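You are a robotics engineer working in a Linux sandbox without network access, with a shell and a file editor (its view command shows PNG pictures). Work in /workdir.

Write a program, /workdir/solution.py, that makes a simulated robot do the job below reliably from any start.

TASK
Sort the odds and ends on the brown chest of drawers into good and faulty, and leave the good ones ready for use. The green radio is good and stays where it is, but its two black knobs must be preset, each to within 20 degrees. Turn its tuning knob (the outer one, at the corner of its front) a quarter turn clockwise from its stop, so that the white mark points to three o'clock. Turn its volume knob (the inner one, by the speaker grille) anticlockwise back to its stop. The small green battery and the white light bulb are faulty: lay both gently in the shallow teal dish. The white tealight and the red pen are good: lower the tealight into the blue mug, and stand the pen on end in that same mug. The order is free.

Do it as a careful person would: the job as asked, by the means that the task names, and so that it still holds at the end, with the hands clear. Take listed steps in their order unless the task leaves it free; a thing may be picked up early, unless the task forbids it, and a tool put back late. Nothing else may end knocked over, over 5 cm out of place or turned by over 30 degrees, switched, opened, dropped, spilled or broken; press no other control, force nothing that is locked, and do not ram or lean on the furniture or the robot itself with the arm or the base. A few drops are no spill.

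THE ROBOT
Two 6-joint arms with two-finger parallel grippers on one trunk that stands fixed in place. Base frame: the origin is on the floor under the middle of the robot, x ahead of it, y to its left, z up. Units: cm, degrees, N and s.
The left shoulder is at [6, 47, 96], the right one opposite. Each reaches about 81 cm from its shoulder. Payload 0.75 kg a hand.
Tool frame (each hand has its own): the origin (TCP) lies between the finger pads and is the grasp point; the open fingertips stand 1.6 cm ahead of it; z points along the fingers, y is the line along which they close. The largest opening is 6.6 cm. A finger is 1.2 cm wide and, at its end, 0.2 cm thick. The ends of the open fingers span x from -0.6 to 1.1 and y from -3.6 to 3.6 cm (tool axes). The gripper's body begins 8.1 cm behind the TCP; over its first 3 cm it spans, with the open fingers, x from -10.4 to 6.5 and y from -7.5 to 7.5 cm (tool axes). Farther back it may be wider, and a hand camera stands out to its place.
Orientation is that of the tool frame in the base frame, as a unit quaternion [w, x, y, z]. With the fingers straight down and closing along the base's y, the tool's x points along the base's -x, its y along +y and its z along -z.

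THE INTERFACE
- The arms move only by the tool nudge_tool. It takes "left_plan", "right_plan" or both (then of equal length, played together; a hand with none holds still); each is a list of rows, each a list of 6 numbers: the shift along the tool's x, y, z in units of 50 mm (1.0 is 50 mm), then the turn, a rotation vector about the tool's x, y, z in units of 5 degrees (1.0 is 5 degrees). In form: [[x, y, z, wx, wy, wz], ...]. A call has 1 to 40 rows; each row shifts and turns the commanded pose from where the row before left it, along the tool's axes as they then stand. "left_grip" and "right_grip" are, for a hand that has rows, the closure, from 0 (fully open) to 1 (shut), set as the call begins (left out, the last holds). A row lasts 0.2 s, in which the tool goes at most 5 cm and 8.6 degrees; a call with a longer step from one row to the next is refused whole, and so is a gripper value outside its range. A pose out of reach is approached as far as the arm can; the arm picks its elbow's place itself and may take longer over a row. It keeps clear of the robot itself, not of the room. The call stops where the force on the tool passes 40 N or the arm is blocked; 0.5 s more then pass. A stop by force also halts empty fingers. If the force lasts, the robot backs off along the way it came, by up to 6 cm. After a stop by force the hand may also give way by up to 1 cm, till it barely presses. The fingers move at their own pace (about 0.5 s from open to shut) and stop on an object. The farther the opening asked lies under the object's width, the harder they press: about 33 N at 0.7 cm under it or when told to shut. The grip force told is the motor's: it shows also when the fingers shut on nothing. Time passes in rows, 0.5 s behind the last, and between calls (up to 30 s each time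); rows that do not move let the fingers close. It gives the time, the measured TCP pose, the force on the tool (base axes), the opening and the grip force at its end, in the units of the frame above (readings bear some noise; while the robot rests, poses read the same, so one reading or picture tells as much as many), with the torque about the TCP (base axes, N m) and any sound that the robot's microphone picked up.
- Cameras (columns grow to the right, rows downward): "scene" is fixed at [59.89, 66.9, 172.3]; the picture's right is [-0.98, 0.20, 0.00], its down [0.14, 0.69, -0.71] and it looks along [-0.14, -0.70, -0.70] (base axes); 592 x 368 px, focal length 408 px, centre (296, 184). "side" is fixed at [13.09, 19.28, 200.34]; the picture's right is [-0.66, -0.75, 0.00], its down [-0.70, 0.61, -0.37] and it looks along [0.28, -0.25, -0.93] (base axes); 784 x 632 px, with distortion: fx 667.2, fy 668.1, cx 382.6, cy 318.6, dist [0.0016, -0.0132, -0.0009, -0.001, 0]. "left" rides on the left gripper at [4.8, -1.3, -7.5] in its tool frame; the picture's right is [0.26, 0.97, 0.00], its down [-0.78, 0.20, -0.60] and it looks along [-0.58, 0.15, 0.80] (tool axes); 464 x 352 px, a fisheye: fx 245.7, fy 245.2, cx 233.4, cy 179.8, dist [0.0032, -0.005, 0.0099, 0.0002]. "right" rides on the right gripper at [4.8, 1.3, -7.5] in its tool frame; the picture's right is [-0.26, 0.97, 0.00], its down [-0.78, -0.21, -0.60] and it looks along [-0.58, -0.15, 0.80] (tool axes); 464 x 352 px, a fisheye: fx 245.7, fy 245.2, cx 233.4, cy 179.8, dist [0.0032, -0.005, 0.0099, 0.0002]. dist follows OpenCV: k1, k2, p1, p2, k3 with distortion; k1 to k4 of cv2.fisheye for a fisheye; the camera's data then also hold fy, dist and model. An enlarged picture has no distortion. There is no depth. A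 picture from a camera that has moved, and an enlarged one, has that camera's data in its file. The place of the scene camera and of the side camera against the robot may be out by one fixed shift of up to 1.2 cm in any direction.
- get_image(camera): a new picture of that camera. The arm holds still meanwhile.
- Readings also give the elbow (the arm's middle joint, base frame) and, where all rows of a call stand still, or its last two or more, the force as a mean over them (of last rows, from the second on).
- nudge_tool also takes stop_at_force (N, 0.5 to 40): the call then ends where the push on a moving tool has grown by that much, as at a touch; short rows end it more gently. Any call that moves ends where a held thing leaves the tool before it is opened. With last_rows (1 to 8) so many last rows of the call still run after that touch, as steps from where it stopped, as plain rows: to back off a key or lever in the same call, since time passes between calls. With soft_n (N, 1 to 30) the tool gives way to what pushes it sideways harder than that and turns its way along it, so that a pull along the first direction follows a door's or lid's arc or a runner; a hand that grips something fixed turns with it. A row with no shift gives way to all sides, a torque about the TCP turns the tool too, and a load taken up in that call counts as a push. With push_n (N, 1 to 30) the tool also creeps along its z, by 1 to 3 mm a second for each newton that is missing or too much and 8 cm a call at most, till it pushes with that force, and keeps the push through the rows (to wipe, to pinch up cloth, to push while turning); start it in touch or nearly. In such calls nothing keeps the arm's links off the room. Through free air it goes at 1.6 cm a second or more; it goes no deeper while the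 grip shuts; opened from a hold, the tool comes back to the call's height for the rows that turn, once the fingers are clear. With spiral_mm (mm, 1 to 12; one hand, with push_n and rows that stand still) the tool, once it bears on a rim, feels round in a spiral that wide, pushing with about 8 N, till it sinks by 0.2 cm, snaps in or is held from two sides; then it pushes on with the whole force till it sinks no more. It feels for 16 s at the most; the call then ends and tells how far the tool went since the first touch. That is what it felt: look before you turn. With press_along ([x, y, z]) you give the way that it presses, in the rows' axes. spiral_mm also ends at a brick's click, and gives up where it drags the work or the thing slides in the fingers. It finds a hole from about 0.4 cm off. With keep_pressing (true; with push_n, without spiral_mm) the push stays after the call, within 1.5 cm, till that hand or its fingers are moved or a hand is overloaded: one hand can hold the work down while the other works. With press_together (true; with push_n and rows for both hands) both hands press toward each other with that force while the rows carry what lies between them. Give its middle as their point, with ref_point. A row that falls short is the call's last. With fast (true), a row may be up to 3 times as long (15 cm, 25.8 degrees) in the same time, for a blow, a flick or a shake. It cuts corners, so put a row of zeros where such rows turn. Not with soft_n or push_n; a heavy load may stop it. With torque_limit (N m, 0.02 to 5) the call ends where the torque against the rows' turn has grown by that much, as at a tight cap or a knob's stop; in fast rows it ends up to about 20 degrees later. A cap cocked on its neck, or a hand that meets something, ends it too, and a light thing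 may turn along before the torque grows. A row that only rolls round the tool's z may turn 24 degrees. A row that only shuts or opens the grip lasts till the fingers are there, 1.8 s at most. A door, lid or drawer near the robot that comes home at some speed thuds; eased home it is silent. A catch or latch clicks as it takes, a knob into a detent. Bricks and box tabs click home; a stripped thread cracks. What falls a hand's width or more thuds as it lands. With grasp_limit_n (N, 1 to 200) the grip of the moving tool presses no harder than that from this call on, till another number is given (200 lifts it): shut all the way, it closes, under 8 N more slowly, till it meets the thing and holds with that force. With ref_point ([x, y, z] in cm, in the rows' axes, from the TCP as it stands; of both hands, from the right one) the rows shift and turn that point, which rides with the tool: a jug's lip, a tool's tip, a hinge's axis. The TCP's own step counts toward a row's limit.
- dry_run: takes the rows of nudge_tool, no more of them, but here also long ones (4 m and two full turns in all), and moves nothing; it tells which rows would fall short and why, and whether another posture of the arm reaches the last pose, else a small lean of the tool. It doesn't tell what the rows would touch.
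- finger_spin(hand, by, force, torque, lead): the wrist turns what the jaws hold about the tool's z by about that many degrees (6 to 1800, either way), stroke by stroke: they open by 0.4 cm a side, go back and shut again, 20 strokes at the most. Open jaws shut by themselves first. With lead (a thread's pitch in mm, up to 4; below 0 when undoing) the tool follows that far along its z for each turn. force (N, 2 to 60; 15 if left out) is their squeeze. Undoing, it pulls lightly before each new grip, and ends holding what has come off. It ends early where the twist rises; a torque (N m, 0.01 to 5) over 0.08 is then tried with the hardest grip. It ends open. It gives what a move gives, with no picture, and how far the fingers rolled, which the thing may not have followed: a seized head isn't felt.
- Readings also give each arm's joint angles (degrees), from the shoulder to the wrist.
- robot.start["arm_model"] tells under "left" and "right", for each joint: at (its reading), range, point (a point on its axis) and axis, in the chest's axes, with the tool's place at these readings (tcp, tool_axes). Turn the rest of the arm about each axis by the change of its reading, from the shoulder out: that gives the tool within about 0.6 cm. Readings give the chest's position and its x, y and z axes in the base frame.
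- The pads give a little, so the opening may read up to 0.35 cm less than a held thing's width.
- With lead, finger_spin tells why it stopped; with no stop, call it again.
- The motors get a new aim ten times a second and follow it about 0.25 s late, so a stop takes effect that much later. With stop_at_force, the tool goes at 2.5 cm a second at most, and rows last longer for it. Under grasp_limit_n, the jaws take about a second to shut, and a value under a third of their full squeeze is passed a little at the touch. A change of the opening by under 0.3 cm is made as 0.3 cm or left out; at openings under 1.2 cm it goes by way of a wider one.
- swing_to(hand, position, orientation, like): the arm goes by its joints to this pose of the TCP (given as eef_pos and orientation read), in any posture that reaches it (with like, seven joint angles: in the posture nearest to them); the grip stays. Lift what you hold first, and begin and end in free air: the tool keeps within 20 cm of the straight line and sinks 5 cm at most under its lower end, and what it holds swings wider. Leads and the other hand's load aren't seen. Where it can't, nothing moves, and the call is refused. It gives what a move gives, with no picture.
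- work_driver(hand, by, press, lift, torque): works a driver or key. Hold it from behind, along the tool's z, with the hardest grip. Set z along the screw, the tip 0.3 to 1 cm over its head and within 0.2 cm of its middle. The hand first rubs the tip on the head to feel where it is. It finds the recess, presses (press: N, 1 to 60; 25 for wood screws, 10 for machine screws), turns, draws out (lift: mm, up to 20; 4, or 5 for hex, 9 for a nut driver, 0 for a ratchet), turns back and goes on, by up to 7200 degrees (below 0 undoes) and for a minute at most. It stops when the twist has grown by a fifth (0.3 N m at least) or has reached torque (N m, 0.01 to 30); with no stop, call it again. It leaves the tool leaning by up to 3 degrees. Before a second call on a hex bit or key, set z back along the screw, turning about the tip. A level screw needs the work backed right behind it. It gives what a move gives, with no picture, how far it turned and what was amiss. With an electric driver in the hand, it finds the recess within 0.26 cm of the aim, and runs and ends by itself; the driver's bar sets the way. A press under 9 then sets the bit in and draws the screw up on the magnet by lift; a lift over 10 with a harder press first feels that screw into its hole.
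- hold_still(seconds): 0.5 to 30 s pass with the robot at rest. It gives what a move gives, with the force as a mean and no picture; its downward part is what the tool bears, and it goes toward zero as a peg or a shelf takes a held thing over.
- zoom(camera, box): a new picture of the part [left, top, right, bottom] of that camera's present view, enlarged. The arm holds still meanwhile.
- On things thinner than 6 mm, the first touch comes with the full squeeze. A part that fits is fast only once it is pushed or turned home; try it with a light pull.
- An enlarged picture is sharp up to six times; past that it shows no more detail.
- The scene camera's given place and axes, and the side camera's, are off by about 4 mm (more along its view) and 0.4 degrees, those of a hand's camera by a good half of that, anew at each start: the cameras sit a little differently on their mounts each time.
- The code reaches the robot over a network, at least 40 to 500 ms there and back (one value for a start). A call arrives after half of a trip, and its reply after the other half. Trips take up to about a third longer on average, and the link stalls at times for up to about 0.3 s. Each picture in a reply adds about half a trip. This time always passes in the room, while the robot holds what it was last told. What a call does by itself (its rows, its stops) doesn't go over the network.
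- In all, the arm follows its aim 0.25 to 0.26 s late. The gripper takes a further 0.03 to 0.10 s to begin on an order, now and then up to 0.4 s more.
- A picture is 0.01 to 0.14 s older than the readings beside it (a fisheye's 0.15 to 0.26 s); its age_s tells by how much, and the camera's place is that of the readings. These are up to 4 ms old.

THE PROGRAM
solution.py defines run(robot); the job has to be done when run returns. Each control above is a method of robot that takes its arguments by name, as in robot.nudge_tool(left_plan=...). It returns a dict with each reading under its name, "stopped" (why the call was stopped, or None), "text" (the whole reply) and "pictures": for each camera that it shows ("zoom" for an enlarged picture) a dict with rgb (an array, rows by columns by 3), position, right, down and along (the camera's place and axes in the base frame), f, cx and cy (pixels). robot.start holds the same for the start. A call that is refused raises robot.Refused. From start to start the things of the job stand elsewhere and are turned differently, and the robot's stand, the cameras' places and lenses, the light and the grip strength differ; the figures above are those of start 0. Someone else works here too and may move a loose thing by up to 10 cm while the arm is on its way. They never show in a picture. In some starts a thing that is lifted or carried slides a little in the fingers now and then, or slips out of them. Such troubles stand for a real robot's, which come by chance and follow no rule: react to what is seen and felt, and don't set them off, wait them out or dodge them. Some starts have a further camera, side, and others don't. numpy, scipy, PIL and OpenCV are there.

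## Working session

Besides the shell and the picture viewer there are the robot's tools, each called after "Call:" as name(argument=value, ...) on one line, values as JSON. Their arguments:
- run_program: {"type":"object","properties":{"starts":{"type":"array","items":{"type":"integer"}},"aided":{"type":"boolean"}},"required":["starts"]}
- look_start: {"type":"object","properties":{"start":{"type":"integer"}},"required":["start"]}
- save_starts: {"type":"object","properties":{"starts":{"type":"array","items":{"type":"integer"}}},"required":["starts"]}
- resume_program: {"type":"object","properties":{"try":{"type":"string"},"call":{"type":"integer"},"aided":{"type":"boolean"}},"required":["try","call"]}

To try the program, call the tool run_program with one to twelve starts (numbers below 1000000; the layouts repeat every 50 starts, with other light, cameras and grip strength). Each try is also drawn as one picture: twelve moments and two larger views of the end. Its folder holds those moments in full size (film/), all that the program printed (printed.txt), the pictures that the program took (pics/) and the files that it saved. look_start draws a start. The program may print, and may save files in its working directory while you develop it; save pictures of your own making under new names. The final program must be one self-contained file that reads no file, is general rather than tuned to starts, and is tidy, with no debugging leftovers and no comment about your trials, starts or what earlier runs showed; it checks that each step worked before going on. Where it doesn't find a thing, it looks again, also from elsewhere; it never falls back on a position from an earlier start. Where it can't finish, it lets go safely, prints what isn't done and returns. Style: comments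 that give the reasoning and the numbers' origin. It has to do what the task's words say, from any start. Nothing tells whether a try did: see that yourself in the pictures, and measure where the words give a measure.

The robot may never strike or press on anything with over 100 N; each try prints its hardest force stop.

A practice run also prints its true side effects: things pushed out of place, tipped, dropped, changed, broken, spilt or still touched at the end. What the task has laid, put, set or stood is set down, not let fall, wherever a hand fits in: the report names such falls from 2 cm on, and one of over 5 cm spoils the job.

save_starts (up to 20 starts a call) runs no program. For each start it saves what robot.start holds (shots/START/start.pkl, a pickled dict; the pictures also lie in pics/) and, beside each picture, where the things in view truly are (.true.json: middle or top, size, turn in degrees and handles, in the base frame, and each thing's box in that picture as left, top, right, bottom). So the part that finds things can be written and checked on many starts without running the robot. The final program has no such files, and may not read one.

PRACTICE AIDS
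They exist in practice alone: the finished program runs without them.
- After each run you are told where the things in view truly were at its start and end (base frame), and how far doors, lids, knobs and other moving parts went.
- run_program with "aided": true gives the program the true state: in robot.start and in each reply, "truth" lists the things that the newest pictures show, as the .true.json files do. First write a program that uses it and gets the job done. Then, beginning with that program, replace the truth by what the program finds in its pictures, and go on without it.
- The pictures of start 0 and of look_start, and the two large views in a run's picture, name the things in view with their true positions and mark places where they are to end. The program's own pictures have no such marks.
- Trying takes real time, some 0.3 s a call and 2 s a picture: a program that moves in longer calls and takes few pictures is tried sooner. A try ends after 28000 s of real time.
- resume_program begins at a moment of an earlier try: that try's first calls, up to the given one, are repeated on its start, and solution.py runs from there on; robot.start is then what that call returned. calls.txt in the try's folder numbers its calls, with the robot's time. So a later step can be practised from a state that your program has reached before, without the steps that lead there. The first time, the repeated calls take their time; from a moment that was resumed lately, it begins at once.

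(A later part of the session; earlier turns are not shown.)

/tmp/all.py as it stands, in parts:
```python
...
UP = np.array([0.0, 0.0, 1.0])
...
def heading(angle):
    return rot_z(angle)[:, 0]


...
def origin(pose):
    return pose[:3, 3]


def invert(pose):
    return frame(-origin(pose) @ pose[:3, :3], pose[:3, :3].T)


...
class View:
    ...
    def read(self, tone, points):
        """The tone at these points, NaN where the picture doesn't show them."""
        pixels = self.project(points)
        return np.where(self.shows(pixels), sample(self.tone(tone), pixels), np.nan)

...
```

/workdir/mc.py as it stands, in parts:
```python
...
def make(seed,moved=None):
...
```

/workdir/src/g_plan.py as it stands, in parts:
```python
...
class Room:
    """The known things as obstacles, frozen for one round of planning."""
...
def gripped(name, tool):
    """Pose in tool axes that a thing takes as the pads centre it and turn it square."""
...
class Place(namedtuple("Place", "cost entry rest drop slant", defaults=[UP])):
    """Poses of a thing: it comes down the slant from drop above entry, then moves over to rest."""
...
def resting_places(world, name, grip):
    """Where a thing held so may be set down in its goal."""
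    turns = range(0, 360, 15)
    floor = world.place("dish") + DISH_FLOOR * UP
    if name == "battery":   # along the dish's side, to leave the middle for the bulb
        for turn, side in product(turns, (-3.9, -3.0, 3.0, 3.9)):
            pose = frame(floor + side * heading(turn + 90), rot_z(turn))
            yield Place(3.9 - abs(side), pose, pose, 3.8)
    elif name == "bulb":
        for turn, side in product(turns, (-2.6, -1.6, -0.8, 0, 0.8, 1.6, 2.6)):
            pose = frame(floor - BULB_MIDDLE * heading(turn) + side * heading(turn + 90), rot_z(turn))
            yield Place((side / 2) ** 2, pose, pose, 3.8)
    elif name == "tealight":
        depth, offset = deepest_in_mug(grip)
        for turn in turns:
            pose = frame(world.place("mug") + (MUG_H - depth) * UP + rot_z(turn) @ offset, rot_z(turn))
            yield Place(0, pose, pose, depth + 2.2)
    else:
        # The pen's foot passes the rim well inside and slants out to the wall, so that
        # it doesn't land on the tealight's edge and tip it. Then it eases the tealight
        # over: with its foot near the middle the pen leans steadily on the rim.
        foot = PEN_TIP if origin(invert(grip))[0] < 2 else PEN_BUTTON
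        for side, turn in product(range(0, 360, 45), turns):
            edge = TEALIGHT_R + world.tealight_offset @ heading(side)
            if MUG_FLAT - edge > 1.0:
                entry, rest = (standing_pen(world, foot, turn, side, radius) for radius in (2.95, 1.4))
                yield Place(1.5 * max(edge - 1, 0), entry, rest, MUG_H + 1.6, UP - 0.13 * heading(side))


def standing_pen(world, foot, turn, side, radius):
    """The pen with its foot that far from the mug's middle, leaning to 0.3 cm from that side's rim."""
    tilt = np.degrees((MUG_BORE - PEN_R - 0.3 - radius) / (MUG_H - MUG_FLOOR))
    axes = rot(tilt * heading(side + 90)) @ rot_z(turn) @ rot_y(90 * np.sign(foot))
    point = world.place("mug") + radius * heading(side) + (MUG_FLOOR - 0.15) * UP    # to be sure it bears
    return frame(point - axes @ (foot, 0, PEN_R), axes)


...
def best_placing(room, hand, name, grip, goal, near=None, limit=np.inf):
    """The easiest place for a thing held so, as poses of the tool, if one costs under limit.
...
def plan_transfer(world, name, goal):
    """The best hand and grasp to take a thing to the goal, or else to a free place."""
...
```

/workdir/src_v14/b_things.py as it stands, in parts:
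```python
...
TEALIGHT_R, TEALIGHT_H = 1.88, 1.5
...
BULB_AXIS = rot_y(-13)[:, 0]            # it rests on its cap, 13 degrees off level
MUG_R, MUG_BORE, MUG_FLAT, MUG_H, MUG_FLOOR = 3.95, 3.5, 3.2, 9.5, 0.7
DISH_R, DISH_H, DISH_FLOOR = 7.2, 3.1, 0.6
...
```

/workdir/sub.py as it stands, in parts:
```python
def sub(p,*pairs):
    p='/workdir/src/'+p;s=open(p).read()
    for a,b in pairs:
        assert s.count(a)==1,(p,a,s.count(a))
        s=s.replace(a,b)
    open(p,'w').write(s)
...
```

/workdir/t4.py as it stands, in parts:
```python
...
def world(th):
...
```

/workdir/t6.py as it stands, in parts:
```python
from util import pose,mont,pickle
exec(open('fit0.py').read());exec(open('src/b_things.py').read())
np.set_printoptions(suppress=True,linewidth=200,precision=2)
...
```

Call:
run_program(starts=[37,87,30,80,32,76,133,135], aided=true)

```text
start 37: the program ran to its end; ended at 388 s after 194 calls; force stops 0; side effects: none; picture: runs/034_start37/film.png
truly, at the start (base frame, cm): radio tuning knob middle [53.1, 2.1, 91.6], turned to 0.0 degrees (shut 0.0, open 270.0); radio volume knob middle [53.1, 6.8, 91.6], turned to 90.0 degrees (shut 0.0, open 270.0); aa battery middle [31.4, -9.7, 86.7], turned -88.0 degrees; teal dish middle [54.8, -22.5, 87.6], turned 124.0 degrees; light bulb middle [35.3, -20.7, 88.9], turned -130.0 degrees; tealight middle [35.5, 9.0, 86.8], turned 130.0 degrees; mug middle [35.4, 29.1, 90.7], turned -10.0 degrees; pen middle [46.9, 16.2, 86.5], turned -53.0 degrees; mug top [33.6, 29.4, 86.7], turned -10.0 degrees; radio middle [58.2, 12.0, 95.6], turned -90.0 degrees; coaster middle [36.0, 41.0, 86.3], turned 0.0 degrees; top chest drawer middle [42.9, 8.0, 73.2], slid to 0.0 (shut 0.0, open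 33.3)
truly, at the end (base frame, cm): radio tuning knob middle [52.9, 2.1, 91.6], turned to 90.1 degrees (shut 0.0, open 270.0); radio volume knob middle [53.0, 6.7, 91.6], turned to 0.0 degrees (shut 0.0, open 270.0); aa battery middle [53.4, -25.4, 87.3], turned 150.0 degrees; teal dish middle [54.8, -22.5, 87.6], turned 124.0 degrees; light bulb middle [55.7, -22.2, 89.5], turned 119.0 degrees; tealight middle [33.5, 29.1, 87.5], turned 135.0 degrees; mug middle [35.4, 29.1, 90.7], turned -10.0 degrees; pen middle [35.4, 31.5, 93.7], turned -138.0 degrees; mug top [33.6, 29.4, 86.7], turned -10.0 degrees; coaster middle [36.0, 41.0, 86.3], turned 0.0 degrees; teaspoon middle [40.0, -48.0, 80.7], turned 10.0 degrees; dial middle [62.0, -47.0, 84.8], turned to 0.0 degrees (shut 0.0, open 355.0)
truly, parts that move: radio tuning knob turns from 0 (shut) to 270 (open) degrees: 0 at the start, 0 to 90.5 on the way, 90.1 at the end; radio volume knob turns from 0 (shut) to 270 (open) degrees: 90 at the start, -0 to 90 on the way, 0 at the end; top chest drawer slides from 0 (shut) to 333 (open) mm: 0 at the start, 0 to 0 on the way, 0 at the end; dial turns from 0 (shut) to 355 (open) degrees: 0 at the start, 0 to 0 on the way, 0 at the end; second chest drawer slides from 0 (shut) to 333 (open) mm: 0 at the start, 0 to 0 on the way, 0 at the end
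Trouble: the tealight isn't where it was.
All done.
 195 calls, cpu 19

start 87: the program ran to its end; ended at 455 s after 215 calls; force stops 0; side effects: none; picture: runs/034_start87/film.png
truly, at the start (base frame, cm): radio tuning knob middle [53.1, 2.1, 91.6], turned to 0.0 degrees (shut 0.0, open 270.0); radio volume knob middle [53.1, 6.8, 91.6], turned to 90.0 degrees (shut 0.0, open 270.0); aa battery middle [31.4, -9.7, 86.7], turned -88.0 degrees; teal dish middle [54.8, -22.5, 87.6], turned 124.0 degrees; light bulb middle [35.3, -20.7, 88.9], turned -130.0 degrees; tealight middle [35.5, 9.0, 86.8], turned 130.0 degrees; mug middle [35.4, 29.1, 90.7], turned -10.0 degrees; pen middle [46.9, 16.2, 86.5], turned -53.0 degrees; mug top [33.6, 29.4, 86.7], turned -10.0 degrees; radio middle [58.2, 12.0, 95.6], turned -90.0 degrees; coaster middle [36.0, 41.0, 86.3], turned 0.0 degrees; top chest drawer middle [42.9, 8.0, 73.2], slid to 0.0 (shut 0.0, open 33.3)
truly, at the end (base frame, cm): radio tuning knob middle [53.0, 2.1, 91.6], turned to 90.0 degrees (shut 0.0, open 270.0); radio volume knob middle [53.0, 6.8, 91.6], turned to 0.0 degrees (shut 0.0, open 270.0); aa battery middle [53.5, -25.7, 87.3], turned 149.0 degrees; teal dish middle [54.8, -22.5, 87.6], turned 124.0 degrees; light bulb middle [55.5, -22.2, 89.5], turned 118.0 degrees; tealight middle [33.8, 29.9, 87.5], turned 134.0 degrees; mug middle [35.4, 29.1, 90.7], turned -10.0 degrees; pen middle [33.9, 26.6, 93.7], turned 93.0 degrees; mug top [33.6, 29.4, 86.7], turned -10.0 degrees; coaster middle [36.0, 41.0, 86.3], turned 0.0 degrees; teaspoon middle [40.0, -48.0, 80.7], turned 10.0 degrees
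truly, parts that move: radio tuning knob turns from 0 (shut) to 270 (open) degrees: 0 at the start, 0 to 90 on the way, 90 at the end; radio volume knob turns from 0 (shut) to 270 (open) degrees: 90 at the start, -0 to 93.3 on the way, 0 at the end; top chest drawer slides from 0 (shut) to 333 (open) mm: 0 at the start, 0 to 0 on the way, 0 at the end; dial turns from 0 (shut) to 355 (open) degrees: 0 at the start, 0 to 0 on the way, 0 at the end
All done.
 216 calls, cpu 27

start 30: the program ran to its end; ended at 430 s after 200 calls; force stops 0; side effects: none; picture: runs/034_start30/film.png
truly, at the start (base frame, cm): radio tuning knob middle [53.1, -7.9, 91.6], turned to 0.0 degrees (shut 0.0, open 270.0); radio volume knob middle [53.1, -3.2, 91.6], turned to 90.0 degrees (shut 0.0, open 270.0); aa battery middle [40.4, -5.3, 86.7], turned -159.0 degrees; teal dish middle [56.5, -29.3, 87.6], turned -69.0 degrees; light bulb middle [37.9, -18.9, 88.9], turned 60.0 degrees; tealight middle [35.7, 11.5, 86.8], turned 121.0 degrees; mug middle [50.9, 32.5, 90.7], turned 112.0 degrees; pen middle [29.0, 5.7, 86.5], turned -84.0 degrees; mug top [51.6, 30.8, 86.7], turned 112.0 degrees; coaster middle [36.0, 31.0, 86.3], turned 0.0 degrees; radio middle [58.2, 2.0, 95.6], turned -90.0 degrees; teaspoon middle [40.0, -58.0, 80.7], turned 10.0 degrees; lid middle [62.0, -80.0, 90.7], turned -90.0 degrees
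truly, at the end (base frame, cm): radio tuning knob middle [53.2, -7.8, 91.6], turned to 90.1 degrees (shut 0.0, open 270.0); radio volume knob middle [53.1, -3.1, 91.6], turned to 0.0 degrees (shut 0.0, open 270.0); aa battery middle [56.6, -26.4, 87.3], turned 180.0 degrees; teal dish middle [56.5, -29.3, 87.6], turned -70.0 degrees; light bulb middle [56.0, -29.8, 89.5], turned -31.0 degrees; tealight middle [52.1, 29.6, 87.5], turned 114.0 degrees; mug middle [51.0, 32.4, 90.7], turned 113.0 degrees; pen middle [51.4, 33.2, 93.5], turned -94.0 degrees; mug top [51.7, 30.8, 86.7], turned 113.0 degrees; coaster middle [36.0, 31.0, 86.3], turned 0.0 degrees; teaspoon middle [40.0, -58.0, 80.7], turned 10.0 degrees
truly, parts that move: radio tuning knob turns from 0 (shut) to 270 (open) degrees: 0 at the start, 0 to 91.2 on the way, 90.1 at the end; radio volume knob turns from 0 (shut) to 270 (open) degrees: 90 at the start, -0 to 90.6 on the way, 0 at the end; top chest drawer slides from 0 (shut) to 333 (open) mm: 0 at the start, 0 to 0 on the way, 0 at the end; dial turns from 0 (shut) to 355 (open) degrees: 0 at the start, 0 to 0 on the way, 0 at the end; second chest drawer slides from 0 (shut) to 333 (open) mm: 0 at the start, 0 to 0 on the way, 0 at the end
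All done.
 201 calls, cpu 23

start 80: the program ran to its end; ended at 421 s after 193 calls; force stops 0; side effects: none; picture: runs/034_start80/film.png
truly, at the start (base frame, cm): radio tuning knob middle [53.1, -7.9, 91.6], turned to 0.0 degrees (shut 0.0, open 270.0); radio volume knob middle [53.1, -3.2, 91.6], turned to 90.0 degrees (shut 0.0, open 270.0); aa battery middle [40.4, -5.3, 86.7], turned -159.0 degrees; teal dish middle [56.5, -29.3, 87.6], turned -69.0 degrees; light bulb middle [37.9, -18.9, 88.9], turned 60.0 degrees; tealight middle [35.7, 11.5, 86.8], turned 121.0 degrees; mug middle [50.9, 32.5, 90.7], turned 112.0 degrees; pen middle [29.0, 5.7, 86.5], turned -84.0 degrees; mug top [51.6, 30.8, 86.7], turned 112.0 degrees; coaster middle [36.0, 31.0, 86.3], turned 0.0 degrees; radio middle [58.2, 2.0, 95.6], turned -90.0 degrees; teaspoon middle [40.0, -58.0, 80.7], turned 10.0 degrees; lid middle [62.0, -80.0, 90.7], turned -90.0 degrees
truly, at the end (base frame, cm): radio tuning knob middle [53.1, -7.8, 91.6], turned to 90.0 degrees (shut 0.0, open 270.0); radio volume knob middle [53.1, -3.1, 91.6], turned to 0.0 degrees (shut 0.0, open 270.0); aa battery middle [55.8, -32.4, 87.3], turned 165.0 degrees; teal dish middle [56.5, -29.3, 87.6], turned -70.0 degrees; light bulb middle [56.1, -28.6, 89.5], turned 13.0 degrees; tealight middle [51.1, 30.3, 87.5], turned 120.0 degrees; mug middle [50.9, 32.5, 90.7], turned 112.0 degrees; pen middle [53.5, 32.7, 93.7], turned -128.0 degrees; mug top [51.6, 30.8, 86.7], turned 112.0 degrees; coaster middle [36.0, 31.0, 86.3], turned 0.0 degrees; teaspoon middle [40.0, -58.0, 80.7], turned 10.0 degrees
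truly, parts that move: radio tuning knob turns from 0 (shut) to 270 (open) degrees: 0 at the start, 0 to 92 on the way, 90 at the end; radio volume knob turns from 0 (shut) to 270 (open) degrees: 90 at the start, 0 to 90.2 on the way, 0 at the end; top chest drawer slides from 0 (shut) to 333 (open) mm: 0 at the start, 0 to 0 on the way, 0 at the end; dial turns from 0 (shut) to 355 (open) degrees: 0 at the start, 0 to 0 on the way, 0 at the end; second chest drawer slides from 0 (shut) to 333 (open) mm: 0 at the start, 0 to 0 on the way, 0 at the end
All done.
 194 calls, cpu 25

start 32: the program ran to its end; ended at 419 s after 189 calls; force stops 0; side effects: none; picture: runs/034_start32/film.png
truly, at the start (base frame, cm): radio tuning knob middle [53.1, 2.1, 91.6], turned to 0.0 degrees (shut 0.0, open 270.0); radio volume knob middle [53.1, 6.8, 91.6], turned to 90.0 degrees (shut 0.0, open 270.0); aa battery middle [35.2, -1.1, 86.7], turned 106.0 degrees; teal dish middle [54.4, -17.4, 87.6], turned 127.0 degrees; light bulb middle [33.5, -28.0, 88.9], turned -23.0 degrees; tealight middle [43.4, 5.2, 86.8], turned 28.0 degrees; mug middle [47.8, 27.9, 90.7], turned -90.0 degrees; pen middle [34.5, 24.5, 86.5], turned 33.0 degrees; mug top [47.8, 29.7, 86.7], turned -90.0 degrees; radio middle [58.2, 12.0, 95.6], turned -90.0 degrees; coaster middle [36.0, 41.0, 86.3], turned 0.0 degrees; top chest drawer middle [42.9, 8.0, 73.2], slid to 0.0 (shut 0.0, open 33.3)
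truly, at the end (base frame, cm): radio tuning knob middle [53.1, 2.1, 91.6], turned to 90.0 degrees (shut 0.0, open 270.0); radio volume knob middle [53.1, 6.7, 91.6], turned to 0.0 degrees (shut 0.0, open 270.0); aa battery middle [53.1, -20.5, 87.3], turned -15.0 degrees; teal dish middle [54.4, -17.3, 87.6], turned 127.0 degrees; light bulb middle [54.0, -16.7, 89.5], turned 14.0 degrees; tealight middle [47.3, 29.2, 87.5], turned 44.0 degrees; mug middle [47.8, 27.9, 90.7], turned -90.0 degrees; pen middle [49.7, 31.5, 93.7], turned -119.0 degrees; mug top [47.8, 29.7, 86.7], turned -90.0 degrees; coaster middle [36.0, 41.0, 86.3], turned 0.0 degrees; teaspoon middle [40.0, -48.0, 80.7], turned 10.0 degrees; dial middle [62.0, -47.0, 84.8], turned to 0.0 degrees (shut 0.0, open 355.0)
truly, parts that move: radio tuning knob turns from 0 (shut) to 270 (open) degrees: 0 at the start, 0 to 90.3 on the way, 90 at the end; radio volume knob turns from 0 (shut) to 270 (open) degrees: 90 at the start, -0 to 90.6 on the way, 0 at the end; top chest drawer slides from 0 (shut) to 333 (open) mm: 0 at the start, 0 to 0 on the way, 0 at the end; dial turns from 0 (shut) to 355 (open) degrees: 0 at the start, 0 to 0 on the way, 0 at the end; second chest drawer slides from 0 (shut) to 333 (open) mm: 0 at the start, 0 to 0 on the way, 0 at the end
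All done.
 190 calls, cpu 23

start 76: the program ran to its end; ended at 463 s after 199 calls; force stops 0; side effects: none; picture: runs/034_start76/film.png
truly, at the start (base frame, cm): radio tuning knob middle [53.1, -2.9, 91.6], turned to 0.0 degrees (shut 0.0, open 270.0); radio volume knob middle [53.1, 1.8, 91.6], turned to 90.0 degrees (shut 0.0, open 270.0); aa battery middle [30.7, -8.1, 86.7], turned 123.0 degrees; teal dish middle [55.8, -18.4, 87.6], turned -7.0 degrees; light bulb middle [31.6, -25.7, 88.9], turned -18.0 degrees; tealight middle [38.4, 4.5, 86.8], turned 11.0 degrees; mug middle [48.8, 26.0, 90.7], turned 0.0 degrees; pen middle [44.8, 10.9, 86.5], turned 18.0 degrees; mug top [47.0, 26.0, 86.7], turned 0.0 degrees; coaster middle [36.0, 36.0, 86.3], turned 0.0 degrees; radio middle [58.2, 7.0, 95.6], turned -90.0 degrees
truly, at the end (base frame, cm): radio tuning knob middle [53.5, -3.0, 91.6], turned to 89.9 degrees (shut 0.0, open 270.0); radio volume knob middle [53.4, 1.7, 91.6], turned to 0.0 degrees (shut 0.0, open 270.0); aa battery middle [52.8, -20.7, 87.3], turned -46.0 degrees; teal dish middle [55.8, -18.4, 87.6], turned -7.0 degrees; light bulb middle [56.3, -18.3, 89.5], turned 118.0 degrees; tealight middle [46.3, 26.0, 87.5], turned 26.0 degrees; mug middle [48.8, 26.0, 90.7], turned 0.0 degrees; pen middle [49.7, 25.8, 93.7], turned 177.0 degrees; mug top [47.0, 26.0, 86.7], turned 0.0 degrees; coaster middle [36.0, 36.0, 86.3], turned 0.0 degrees; teaspoon middle [40.0, -53.0, 80.7], turned 10.0 degrees
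truly, parts that move: radio tuning knob turns from 0 (shut) to 270 (open) degrees: 0 at the start, 0 to 91.4 on the way, 89.9 at the end; radio volume knob turns from 0 (shut) to 270 (open) degrees: 90 at the start, 0 to 92.4 on the way, 0 at the end; dial turns from 0 (shut) to 355 (open) degrees: 0 at the start, 0 to 0 on the way, 0 at the end; top chest drawer slides from 0 (shut) to 333 (open) mm: 0 at the start, 0 to 0 on the way, 0 at the end
All done.
 200 calls, cpu 26

start 133: the program ran to its end; ended at 450 s after 199 calls; force stops 0; side effects: none; picture: runs/034_start133/film.png
truly, at the start (base frame, cm): radio tuning knob middle [53.1, -2.9, 91.6], turned to 0.0 degrees (shut 0.0, open 270.0); radio volume knob middle [53.1, 1.8, 91.6], turned to 90.0 degrees (shut 0.0, open 270.0); aa battery middle [31.2, -10.5, 86.7], turned -115.0 degrees; teal dish middle [49.9, -21.9, 87.6], turned 180.0 degrees; light bulb middle [32.3, -31.3, 88.9], turned 155.0 degrees; tealight middle [37.6, -0.5, 86.8], turned -80.0 degrees; mug middle [55.5, 32.6, 90.7], turned 159.0 degrees; pen middle [34.2, 18.3, 86.5], turned -9.0 degrees; mug top [57.2, 31.9, 86.7], turned 159.0 degrees; coaster middle [36.0, 36.0, 86.3], turned 0.0 degrees; radio middle [58.2, 7.0, 95.6], turned -90.0 degrees
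truly, at the end (base frame, cm): radio tuning knob middle [53.0, -2.9, 91.6], turned to 90.0 degrees (shut 0.0, open 270.0); radio volume knob middle [53.0, 1.8, 91.6], turned to 0.2 degrees (shut 0.0, open 270.0); aa battery middle [49.5, -24.6, 87.3], turned -180.0 degrees; teal dish middle [49.9, -21.9, 87.6], turned 180.0 degrees; light bulb middle [50.8, -20.5, 89.5], turned 149.0 degrees; tealight middle [57.5, 31.2, 87.5], turned -33.0 degrees; mug middle [55.5, 32.5, 90.7], turned 159.0 degrees; pen middle [55.4, 33.9, 93.7], turned -47.0 degrees; mug top [57.2, 31.9, 86.7], turned 159.0 degrees; coaster middle [36.0, 36.0, 86.3], turned 0.0 degrees; teaspoon middle [40.0, -53.0, 80.7], turned 10.0 degrees
truly, parts that move: radio tuning knob turns from 0 (shut) to 270 (open) degrees: 0 at the start, 0 to 92.3 on the way, 90 at the end; radio volume knob turns from 0 (shut) to 270 (open) degrees: 90 at the start, 0.2 to 92.7 on the way, 0.2 at the end; dial turns from 0 (shut) to 355 (open) degrees: 0 at the start, 0 to 0 on the way, 0 at the end; top chest drawer slides from 0 (shut) to 333 (open) mm: 0 at the start, 0 to 0 on the way, 0 at the end; second chest drawer slides from 0 (shut) to 333 (open) mm: 0 at the start, 0 to 0 on the way, 0 at the end
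All done.
 200 calls, cpu 23

start 135: the program ran to its end; ended at 496 s after 205 calls; force stops 0; side effects: none; picture: runs/034_start135/film.png
truly, at the start (base frame, cm): radio tuning knob middle [53.1, -2.9, 91.6], turned to 0.0 degrees (shut 0.0, open 270.0); radio volume knob middle [53.1, 1.8, 91.6], turned to 90.0 degrees (shut 0.0, open 270.0); aa battery middle [35.2, -2.3, 86.7], turned -62.0 degrees; teal dish middle [62.9, -24.8, 87.6], turned 102.0 degrees; light bulb middle [34.2, -24.7, 88.9], turned 157.0 degrees; tealight middle [36.3, 6.8, 86.8], turned -86.0 degrees; mug middle [55.2, 35.5, 90.7], turned -68.0 degrees; pen middle [45.4, 13.2, 86.5], turned 75.0 degrees; mug top [54.5, 37.2, 86.7], turned -68.0 degrees; coaster middle [36.0, 36.0, 86.3], turned 0.0 degrees; radio middle [58.2, 7.0, 95.6], turned -90.0 degrees
truly, at the end (base frame, cm): radio tuning knob middle [53.1, -2.9, 91.6], turned to 89.6 degrees (shut 0.0, open 270.0); radio volume knob middle [53.1, 1.8, 91.6], turned to 0.0 degrees (shut 0.0, open 270.0); aa battery middle [63.8, -21.8, 87.3], turned 164.0 degrees; teal dish middle [62.9, -24.8, 87.6], turned 102.0 degrees; light bulb middle [63.1, -25.6, 89.5], turned -166.0 degrees; tealight middle [53.1, 37.3, 87.5], turned -86.0 degrees; mug middle [55.2, 35.6, 90.7], turned -68.0 degrees; pen middle [57.0, 37.6, 93.6], turned 20.0 degrees; mug top [54.5, 37.2, 86.7], turned -68.0 degrees; coaster middle [36.0, 36.0, 86.3], turned 0.0 degrees; teaspoon middle [40.0, -53.0, 80.7], turned 10.0 degrees; dial middle [62.0, -52.0, 84.8], turned to 0.0 degrees (shut 0.0, open 355.0)
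truly, parts that move: radio tuning knob turns from 0 (shut) to 270 (open) degrees: 0 at the start, 0 to 91.3 on the way, 89.6 at the end; radio volume knob turns from 0 (shut) to 270 (open) degrees: 90 at the start, 0 to 90.4 on the way, 0 at the end; dial turns from 0 (shut) to 355 (open) degrees: 0 at the start, 0 to 0 on the way, 0 at the end; top chest drawer slides from 0 (shut) to 333 (open) mm: 0 at the start, 0 to 0 on the way, 0 at the end; second chest drawer slides from 0 (shut) to 333 (open) mm: 0 at the start, 0 to 0 on the way, 0 at the end
Trouble: the pen isn't where it was.
All done.
 206 calls, cpu 26
```

```bash
cd /workdir; export OMP_NUM_THREADS=1 OPENBLAS_NUM_THREADS=1; for s in 37 87 30 80; do python3 pf.py 034_start$s; done > /tmp/a.txt & for s in 32 76 133 135; do python3 pf.py 034_start$s; done > /tmp/b.txt; wait; cat /tmp/a.txt /tmp/b.txt; python3 mv.py 034_start37 034_start87 034_start76 034_start135 034_start30 | cut -c1-140; grep -c pick runs/034_*/debug.txt
```

```text
034_start37 175 cam-1 foot+1 h11.8 r1.6  err along 0.3 across -0.1 up 0.3 | mid -0.0 -0.1 | tilt 94
034_start37 179 cam-1 foot+1 h3.0 r2.5  err along 0.3 across -0.1 up 0.2 | mid -0.1 -0.2 | tilt 94
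034_start87 196 cam-1 foot+1 h11.8 r1.5  err along 0.1 across -0.1 up -0.1 | mid 0.0 -0.2 | tilt 92
034_start87 200 cam-1 foot+1 h2.9 r2.8  err along 0.2 across -0.1 up -0.1 | mid 0.1 -0.2 | tilt 92
034_start30 183 cam-1 foot+1 h11.6 r1.4  err along 0.3 across 0.0 up 0.4 | mid 0.0 0.1 | tilt 91
034_start30 187 cam-1 foot+1 h3.1 r2.8  err along 0.6 across 0.1 up 0.2 | mid 0.3 0.1 | tilt 91
034_start80 172 cam-1 foot+1 h11.7 r1.4  err along -0.1 across -0.0 up -0.1 | mid -0.0 -0.1 | tilt 91
034_start80 177 cam-1 foot+1 h2.9 r2.7  err along -0.0 across 0.1 up -0.2 | mid 0.0 0.0 | tilt 91
034_start32 172 cam+1 foot+1 h11.5 r1.4  err along 0.4 across 0.0 up -0.0 | mid 0.0 0.0 | tilt 92
034_start32 176 cam+1 foot+1 h2.9 r2.5  err along 0.3 across 0.1 up -0.0 | mid -0.0 0.1 | tilt 93
034_start76 180 cam-1 foot+1 h11.5 r1.5  err along -0.0 across 0.2 up 0.0 | mid -0.0 -0.0 | tilt 90
034_start76 184 cam-1 foot+1 h3.2 r2.6  err along 0.0 across 0.1 up -0.1 | mid -0.0 -0.1 | tilt 90
034_start133 180 cam-1 foot+1 h11.6 r1.5  err along -0.1 across 0.0 up -0.2 | mid -0.1 -0.1 | tilt 89
034_start133 184 cam-1 foot+1 h3.0 r2.8  err along -0.1 across -0.1 up -0.3 | mid -0.1 -0.1 | tilt 88
034_start135 184 cam+1 foot-1 h11.7 r2.0  err along -0.9 across -0.1 up 0.2 | mid -0.4 -0.1 | tilt 91
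034_start135 189 cam+1 foot-1 h2.8 r2.7  err along -0.9 across -0.1 up 0.3 | mid -0.4 -0.1 | tilt 92
runs/034_start37
  68-69 tealight [35.5  9.  86.8]+[1.9 5.9 0. ] tilt 0 hand [36.  9. 91.]
  96-97 tealight [33.6 29.2 93.8]+[ 0.   0.  -6.3] tilt 0 hand [34. 30. 95.]
runs/034_start87
  42-43 aa battery [ 53.7 -25.4  87.4]+[-0.2 -0.3 -0.1] tilt 37 hand [ 54. -25.  88.]
  92-93 tealight [33.8 29.5 94.2]+[ 0.   0.  -6.6] tilt 0 hand [34. 30. 95.]
  203-204 tealight [33.7 29.5 87.5]+[0.1 0.4 0. ] tilt 0 hand [34. 28. 98.]
runs/034_start76
  46-47 aa battery [ 53.2 -20.3  87.3]+[0.3 0.3 0. ] tilt 32 hand [ 54. -21.  88.]
  47-48 aa battery [ 53.5 -20.   87.3]+[-0.7 -0.7  0. ] tilt 37 hand [ 54. -21.  94.]
  96-97 tealight [46.9 26.  94.2]+[ 0.   0.  -6.7] tilt 0 hand [47. 26. 95.]
  114-115 radio [58.3  7.1 95.6]+[-0.3 -0.2  0. ] tilt 1 hand [53. -5. 92.]
  187-188 tealight [46.9 26.  87.5]+[-0.6  0.   0. ] tilt 0 hand [51. 27. 99.]
runs/034_start135
  41-42 aa battery [ 63.9 -21.8  87.7]+[-0.1  0.  -0.4] tilt 39 hand [ 63. -21.  89.]
  92-93 tealight [54.6 37.2 93.9]+[-1.4  0.1 -6.4] tilt 0 hand [55. 37. 95.]
  154-155 pen [45.4 13.2 86.5]+[-6.1 -0.6  0.1] tilt 126 hand [46. 21. 94.]
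  194-195 pen [56.6 37.3 94. ]+[ 0.4  0.3 -0.4] tilt 100 hand [57. 37. 99.]
runs/034_start30
  92-93 tealight [51.8 31.  93.7]+[ 0.  -0.4 -6.1] tilt 1 hand [52. 31. 95.]
  171-172 pen [29.   5.7 86.5]+[0.4 0.  0. ] tilt 18 hand [30.  9. 88.]
  188-189 tealight [51.8 30.6 87.5]+[ 0.3 -1.   0. ] tilt 0 hand [53. 35. 99.]
  190-191 pen [51.4 32.9 93.9]+[ 0.   0.3 -0.4] tilt 105 hand [52. 35. 99.]
runs/034_start133/debug.txt:4
runs/034_start135/debug.txt:5
runs/034_start30/debug.txt:4
runs/034_start32/debug.txt:4
runs/034_start37/debug.txt:5
runs/034_start76/debug.txt:4
runs/034_start80/debug.txt:4
runs/034_start87/debug.txt:5
```

View /workdir/runs/034_start87/film.png

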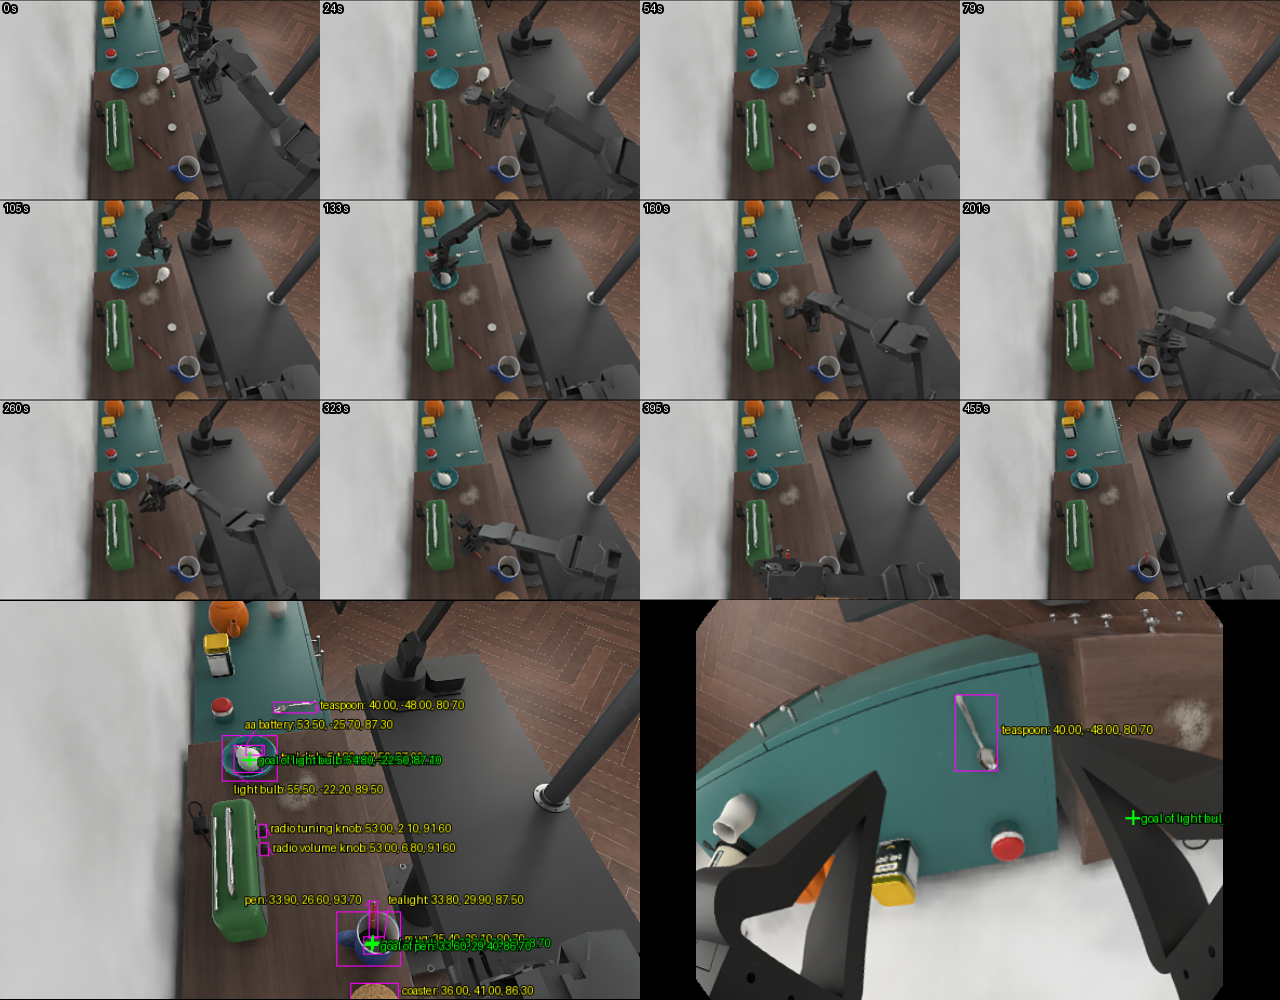

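```bash
cd /workdir && python3 - <<'E'
from sub import *
sub('g_plan.py',
('''            edge = TEALIGHT_R + world.tealight_offset @ heading(side)
            if MUG_FLAT - edge > 1.0:
                entry, rest = (standing_pen(world, foot, turn, side, radius) for radius in (2.95, 1.4))
                yield Place(1.5 * max(edge - 1, 0), entry, rest, MUG_H + 1.6, UP - 0.13 * heading(side))
''',
'''            # At the tealight's top the foot's near edge is 2.65 cm out. It strays by
            # 0.2 cm, and by 0.5 more in the plane in which it can pivot between the pads.
            margin = 2.65 - TEALIGHT_R - world.tealight_offset @ heading(side)
            stray = np.hypot(0.2, 0.5 * heading(side) @ heading(turn))
            if margin > 0.4:
                entry, rest = (standing_pen(world, foot, turn, side, radius) for radius in (2.95, 1.4))
                yield Place((2 * stray / margin) ** 2, entry, rest, MUG_H + 1.6, UP - 0.13 * heading(side))
'''))
sub('b_things.py',('MUG_R, MUG_BORE, MUG_FLAT, MUG_H, MUG_FLOOR = 3.95, 3.5, 3.2, 9.5, 0.7','MUG_R, MUG_BORE, MUG_H, MUG_FLOOR = 3.95, 3.5, 9.5, 0.7'))
E
grep -n MUG_FLAT src/*.py; ./mk.sh; awk 'length>110' src/*.py
cat > mc2.py <<'E'
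exec(open('mc.py').read().split("if __name__")[0])
for seed in range(int(sys.argv[1]),int(sys.argv[2])):
    w=make(seed)
    for o in('battery','bulb','tealight'):w.known.discard(o)
    t0=time.time();p=plan_transfer(w,'pen','mug')
    if not p:print(seed,'none');continue
    g=gripped('pen',p.grasp);pl=best_placing(Room(w,['pen']),p.hand,'pen',g,'mug')
    side=-pl.slant*[1,1,0]/.13
    print(seed,p.hand[0],'%.1f'%p.cost,'across %.2f'%abs(side@pl.entry[:3,1]),'margin %.1f'%(2.65-1.88-w.tealight_offset@side),'foot',origin(invert(g))[0]<2,'camside',np.sign(g[0,0]),'%.0fs'%(time.time()-t0),flush=True)
E
export OMP_NUM_THREADS=1 OPENBLAS_NUM_THREADS=1; python3 mc2.py 0 15 > /tmp/a.txt & python3 mc2.py 15 30 > /tmp/b.txt; wait; cat /tmp/a.txt /tmp/b.txt
```

```text
1850 solution.py
0 l 2.5 across 0.97 margin 1.3 foot False camside -1.0 4s
1 l 3.1 across 0.97 margin 2.0 foot False camside 1.0 2s
2 l 2.4 across 0.97 margin 1.7 foot False camside 1.0 3s
3 l 1.7 across 0.97 margin 1.1 foot True camside 1.0 3s
4 l 2.4 across 0.97 margin 1.4 foot False camside -1.0 3s
5 l 5.2 across 0.98 margin 1.4 foot False camside 1.0 1s
6 l 1.5 across 0.97 margin 1.3 foot True camside -1.0 2s
7 l 1.6 across 0.97 margin 1.3 foot True camside 1.0 3s
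8 l 1.7 across 0.97 margin 1.0 foot True camside 1.0 3s
9 l 1.9 across 0.97 margin 0.9 foot True camside -1.0 3s
10 l 2.6 across 0.97 margin 1.5 foot False camside 1.0 2s
11 l 2.6 across 0.97 margin 1.5 foot False camside 1.0 1s
12 l 1.9 across 0.97 margin 0.8 foot True camside -1.0 4s
13 l 1.5 across 0.97 margin 2.0 foot True camside -1.0 1s
14 l 3.6 across 0.97 margin 0.8 foot False camside 1.0 4s
15 l 1.8 across 0.97 margin 1.3 foot True camside -1.0 1s
16 l 2.4 across 0.98 margin 1.1 foot True camside 1.0 4s
17 l 1.8 across 0.97 margin 1.8 foot True camside -1.0 1s
18 none
19 l 1.7 across 0.97 margin 0.8 foot True camside 1.0 4s
20 l 1.6 across 0.97 margin 1.4 foot True camside -1.0 2s
21 l 3.4 across 0.97 margin 1.0 foot False camside 1.0 2s
22 l 1.7 across 0.97 margin 1.3 foot True camside -1.0 2s
23 l 2.2 across 0.97 margin 0.8 foot True camside 1.0 3s
24 l 1.6 across 0.97 margin 1.5 foot True camside 1.0 2s
25 l 2.4 across 0.97 margin 1.4 foot False camside -1.0 3s
26 l 2.1 across 0.97 margin 1.1 foot True camside -1.0 3s
27 l 4.7 across 0.91 margin 1.5 foot True camside -1.0 1s
28 l 1.5 across 0.97 margin 1.3 foot True camside 1.0 2s
29 l 2.5 across 0.97 margin 1.0 foot False camside -1.0 4s
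```

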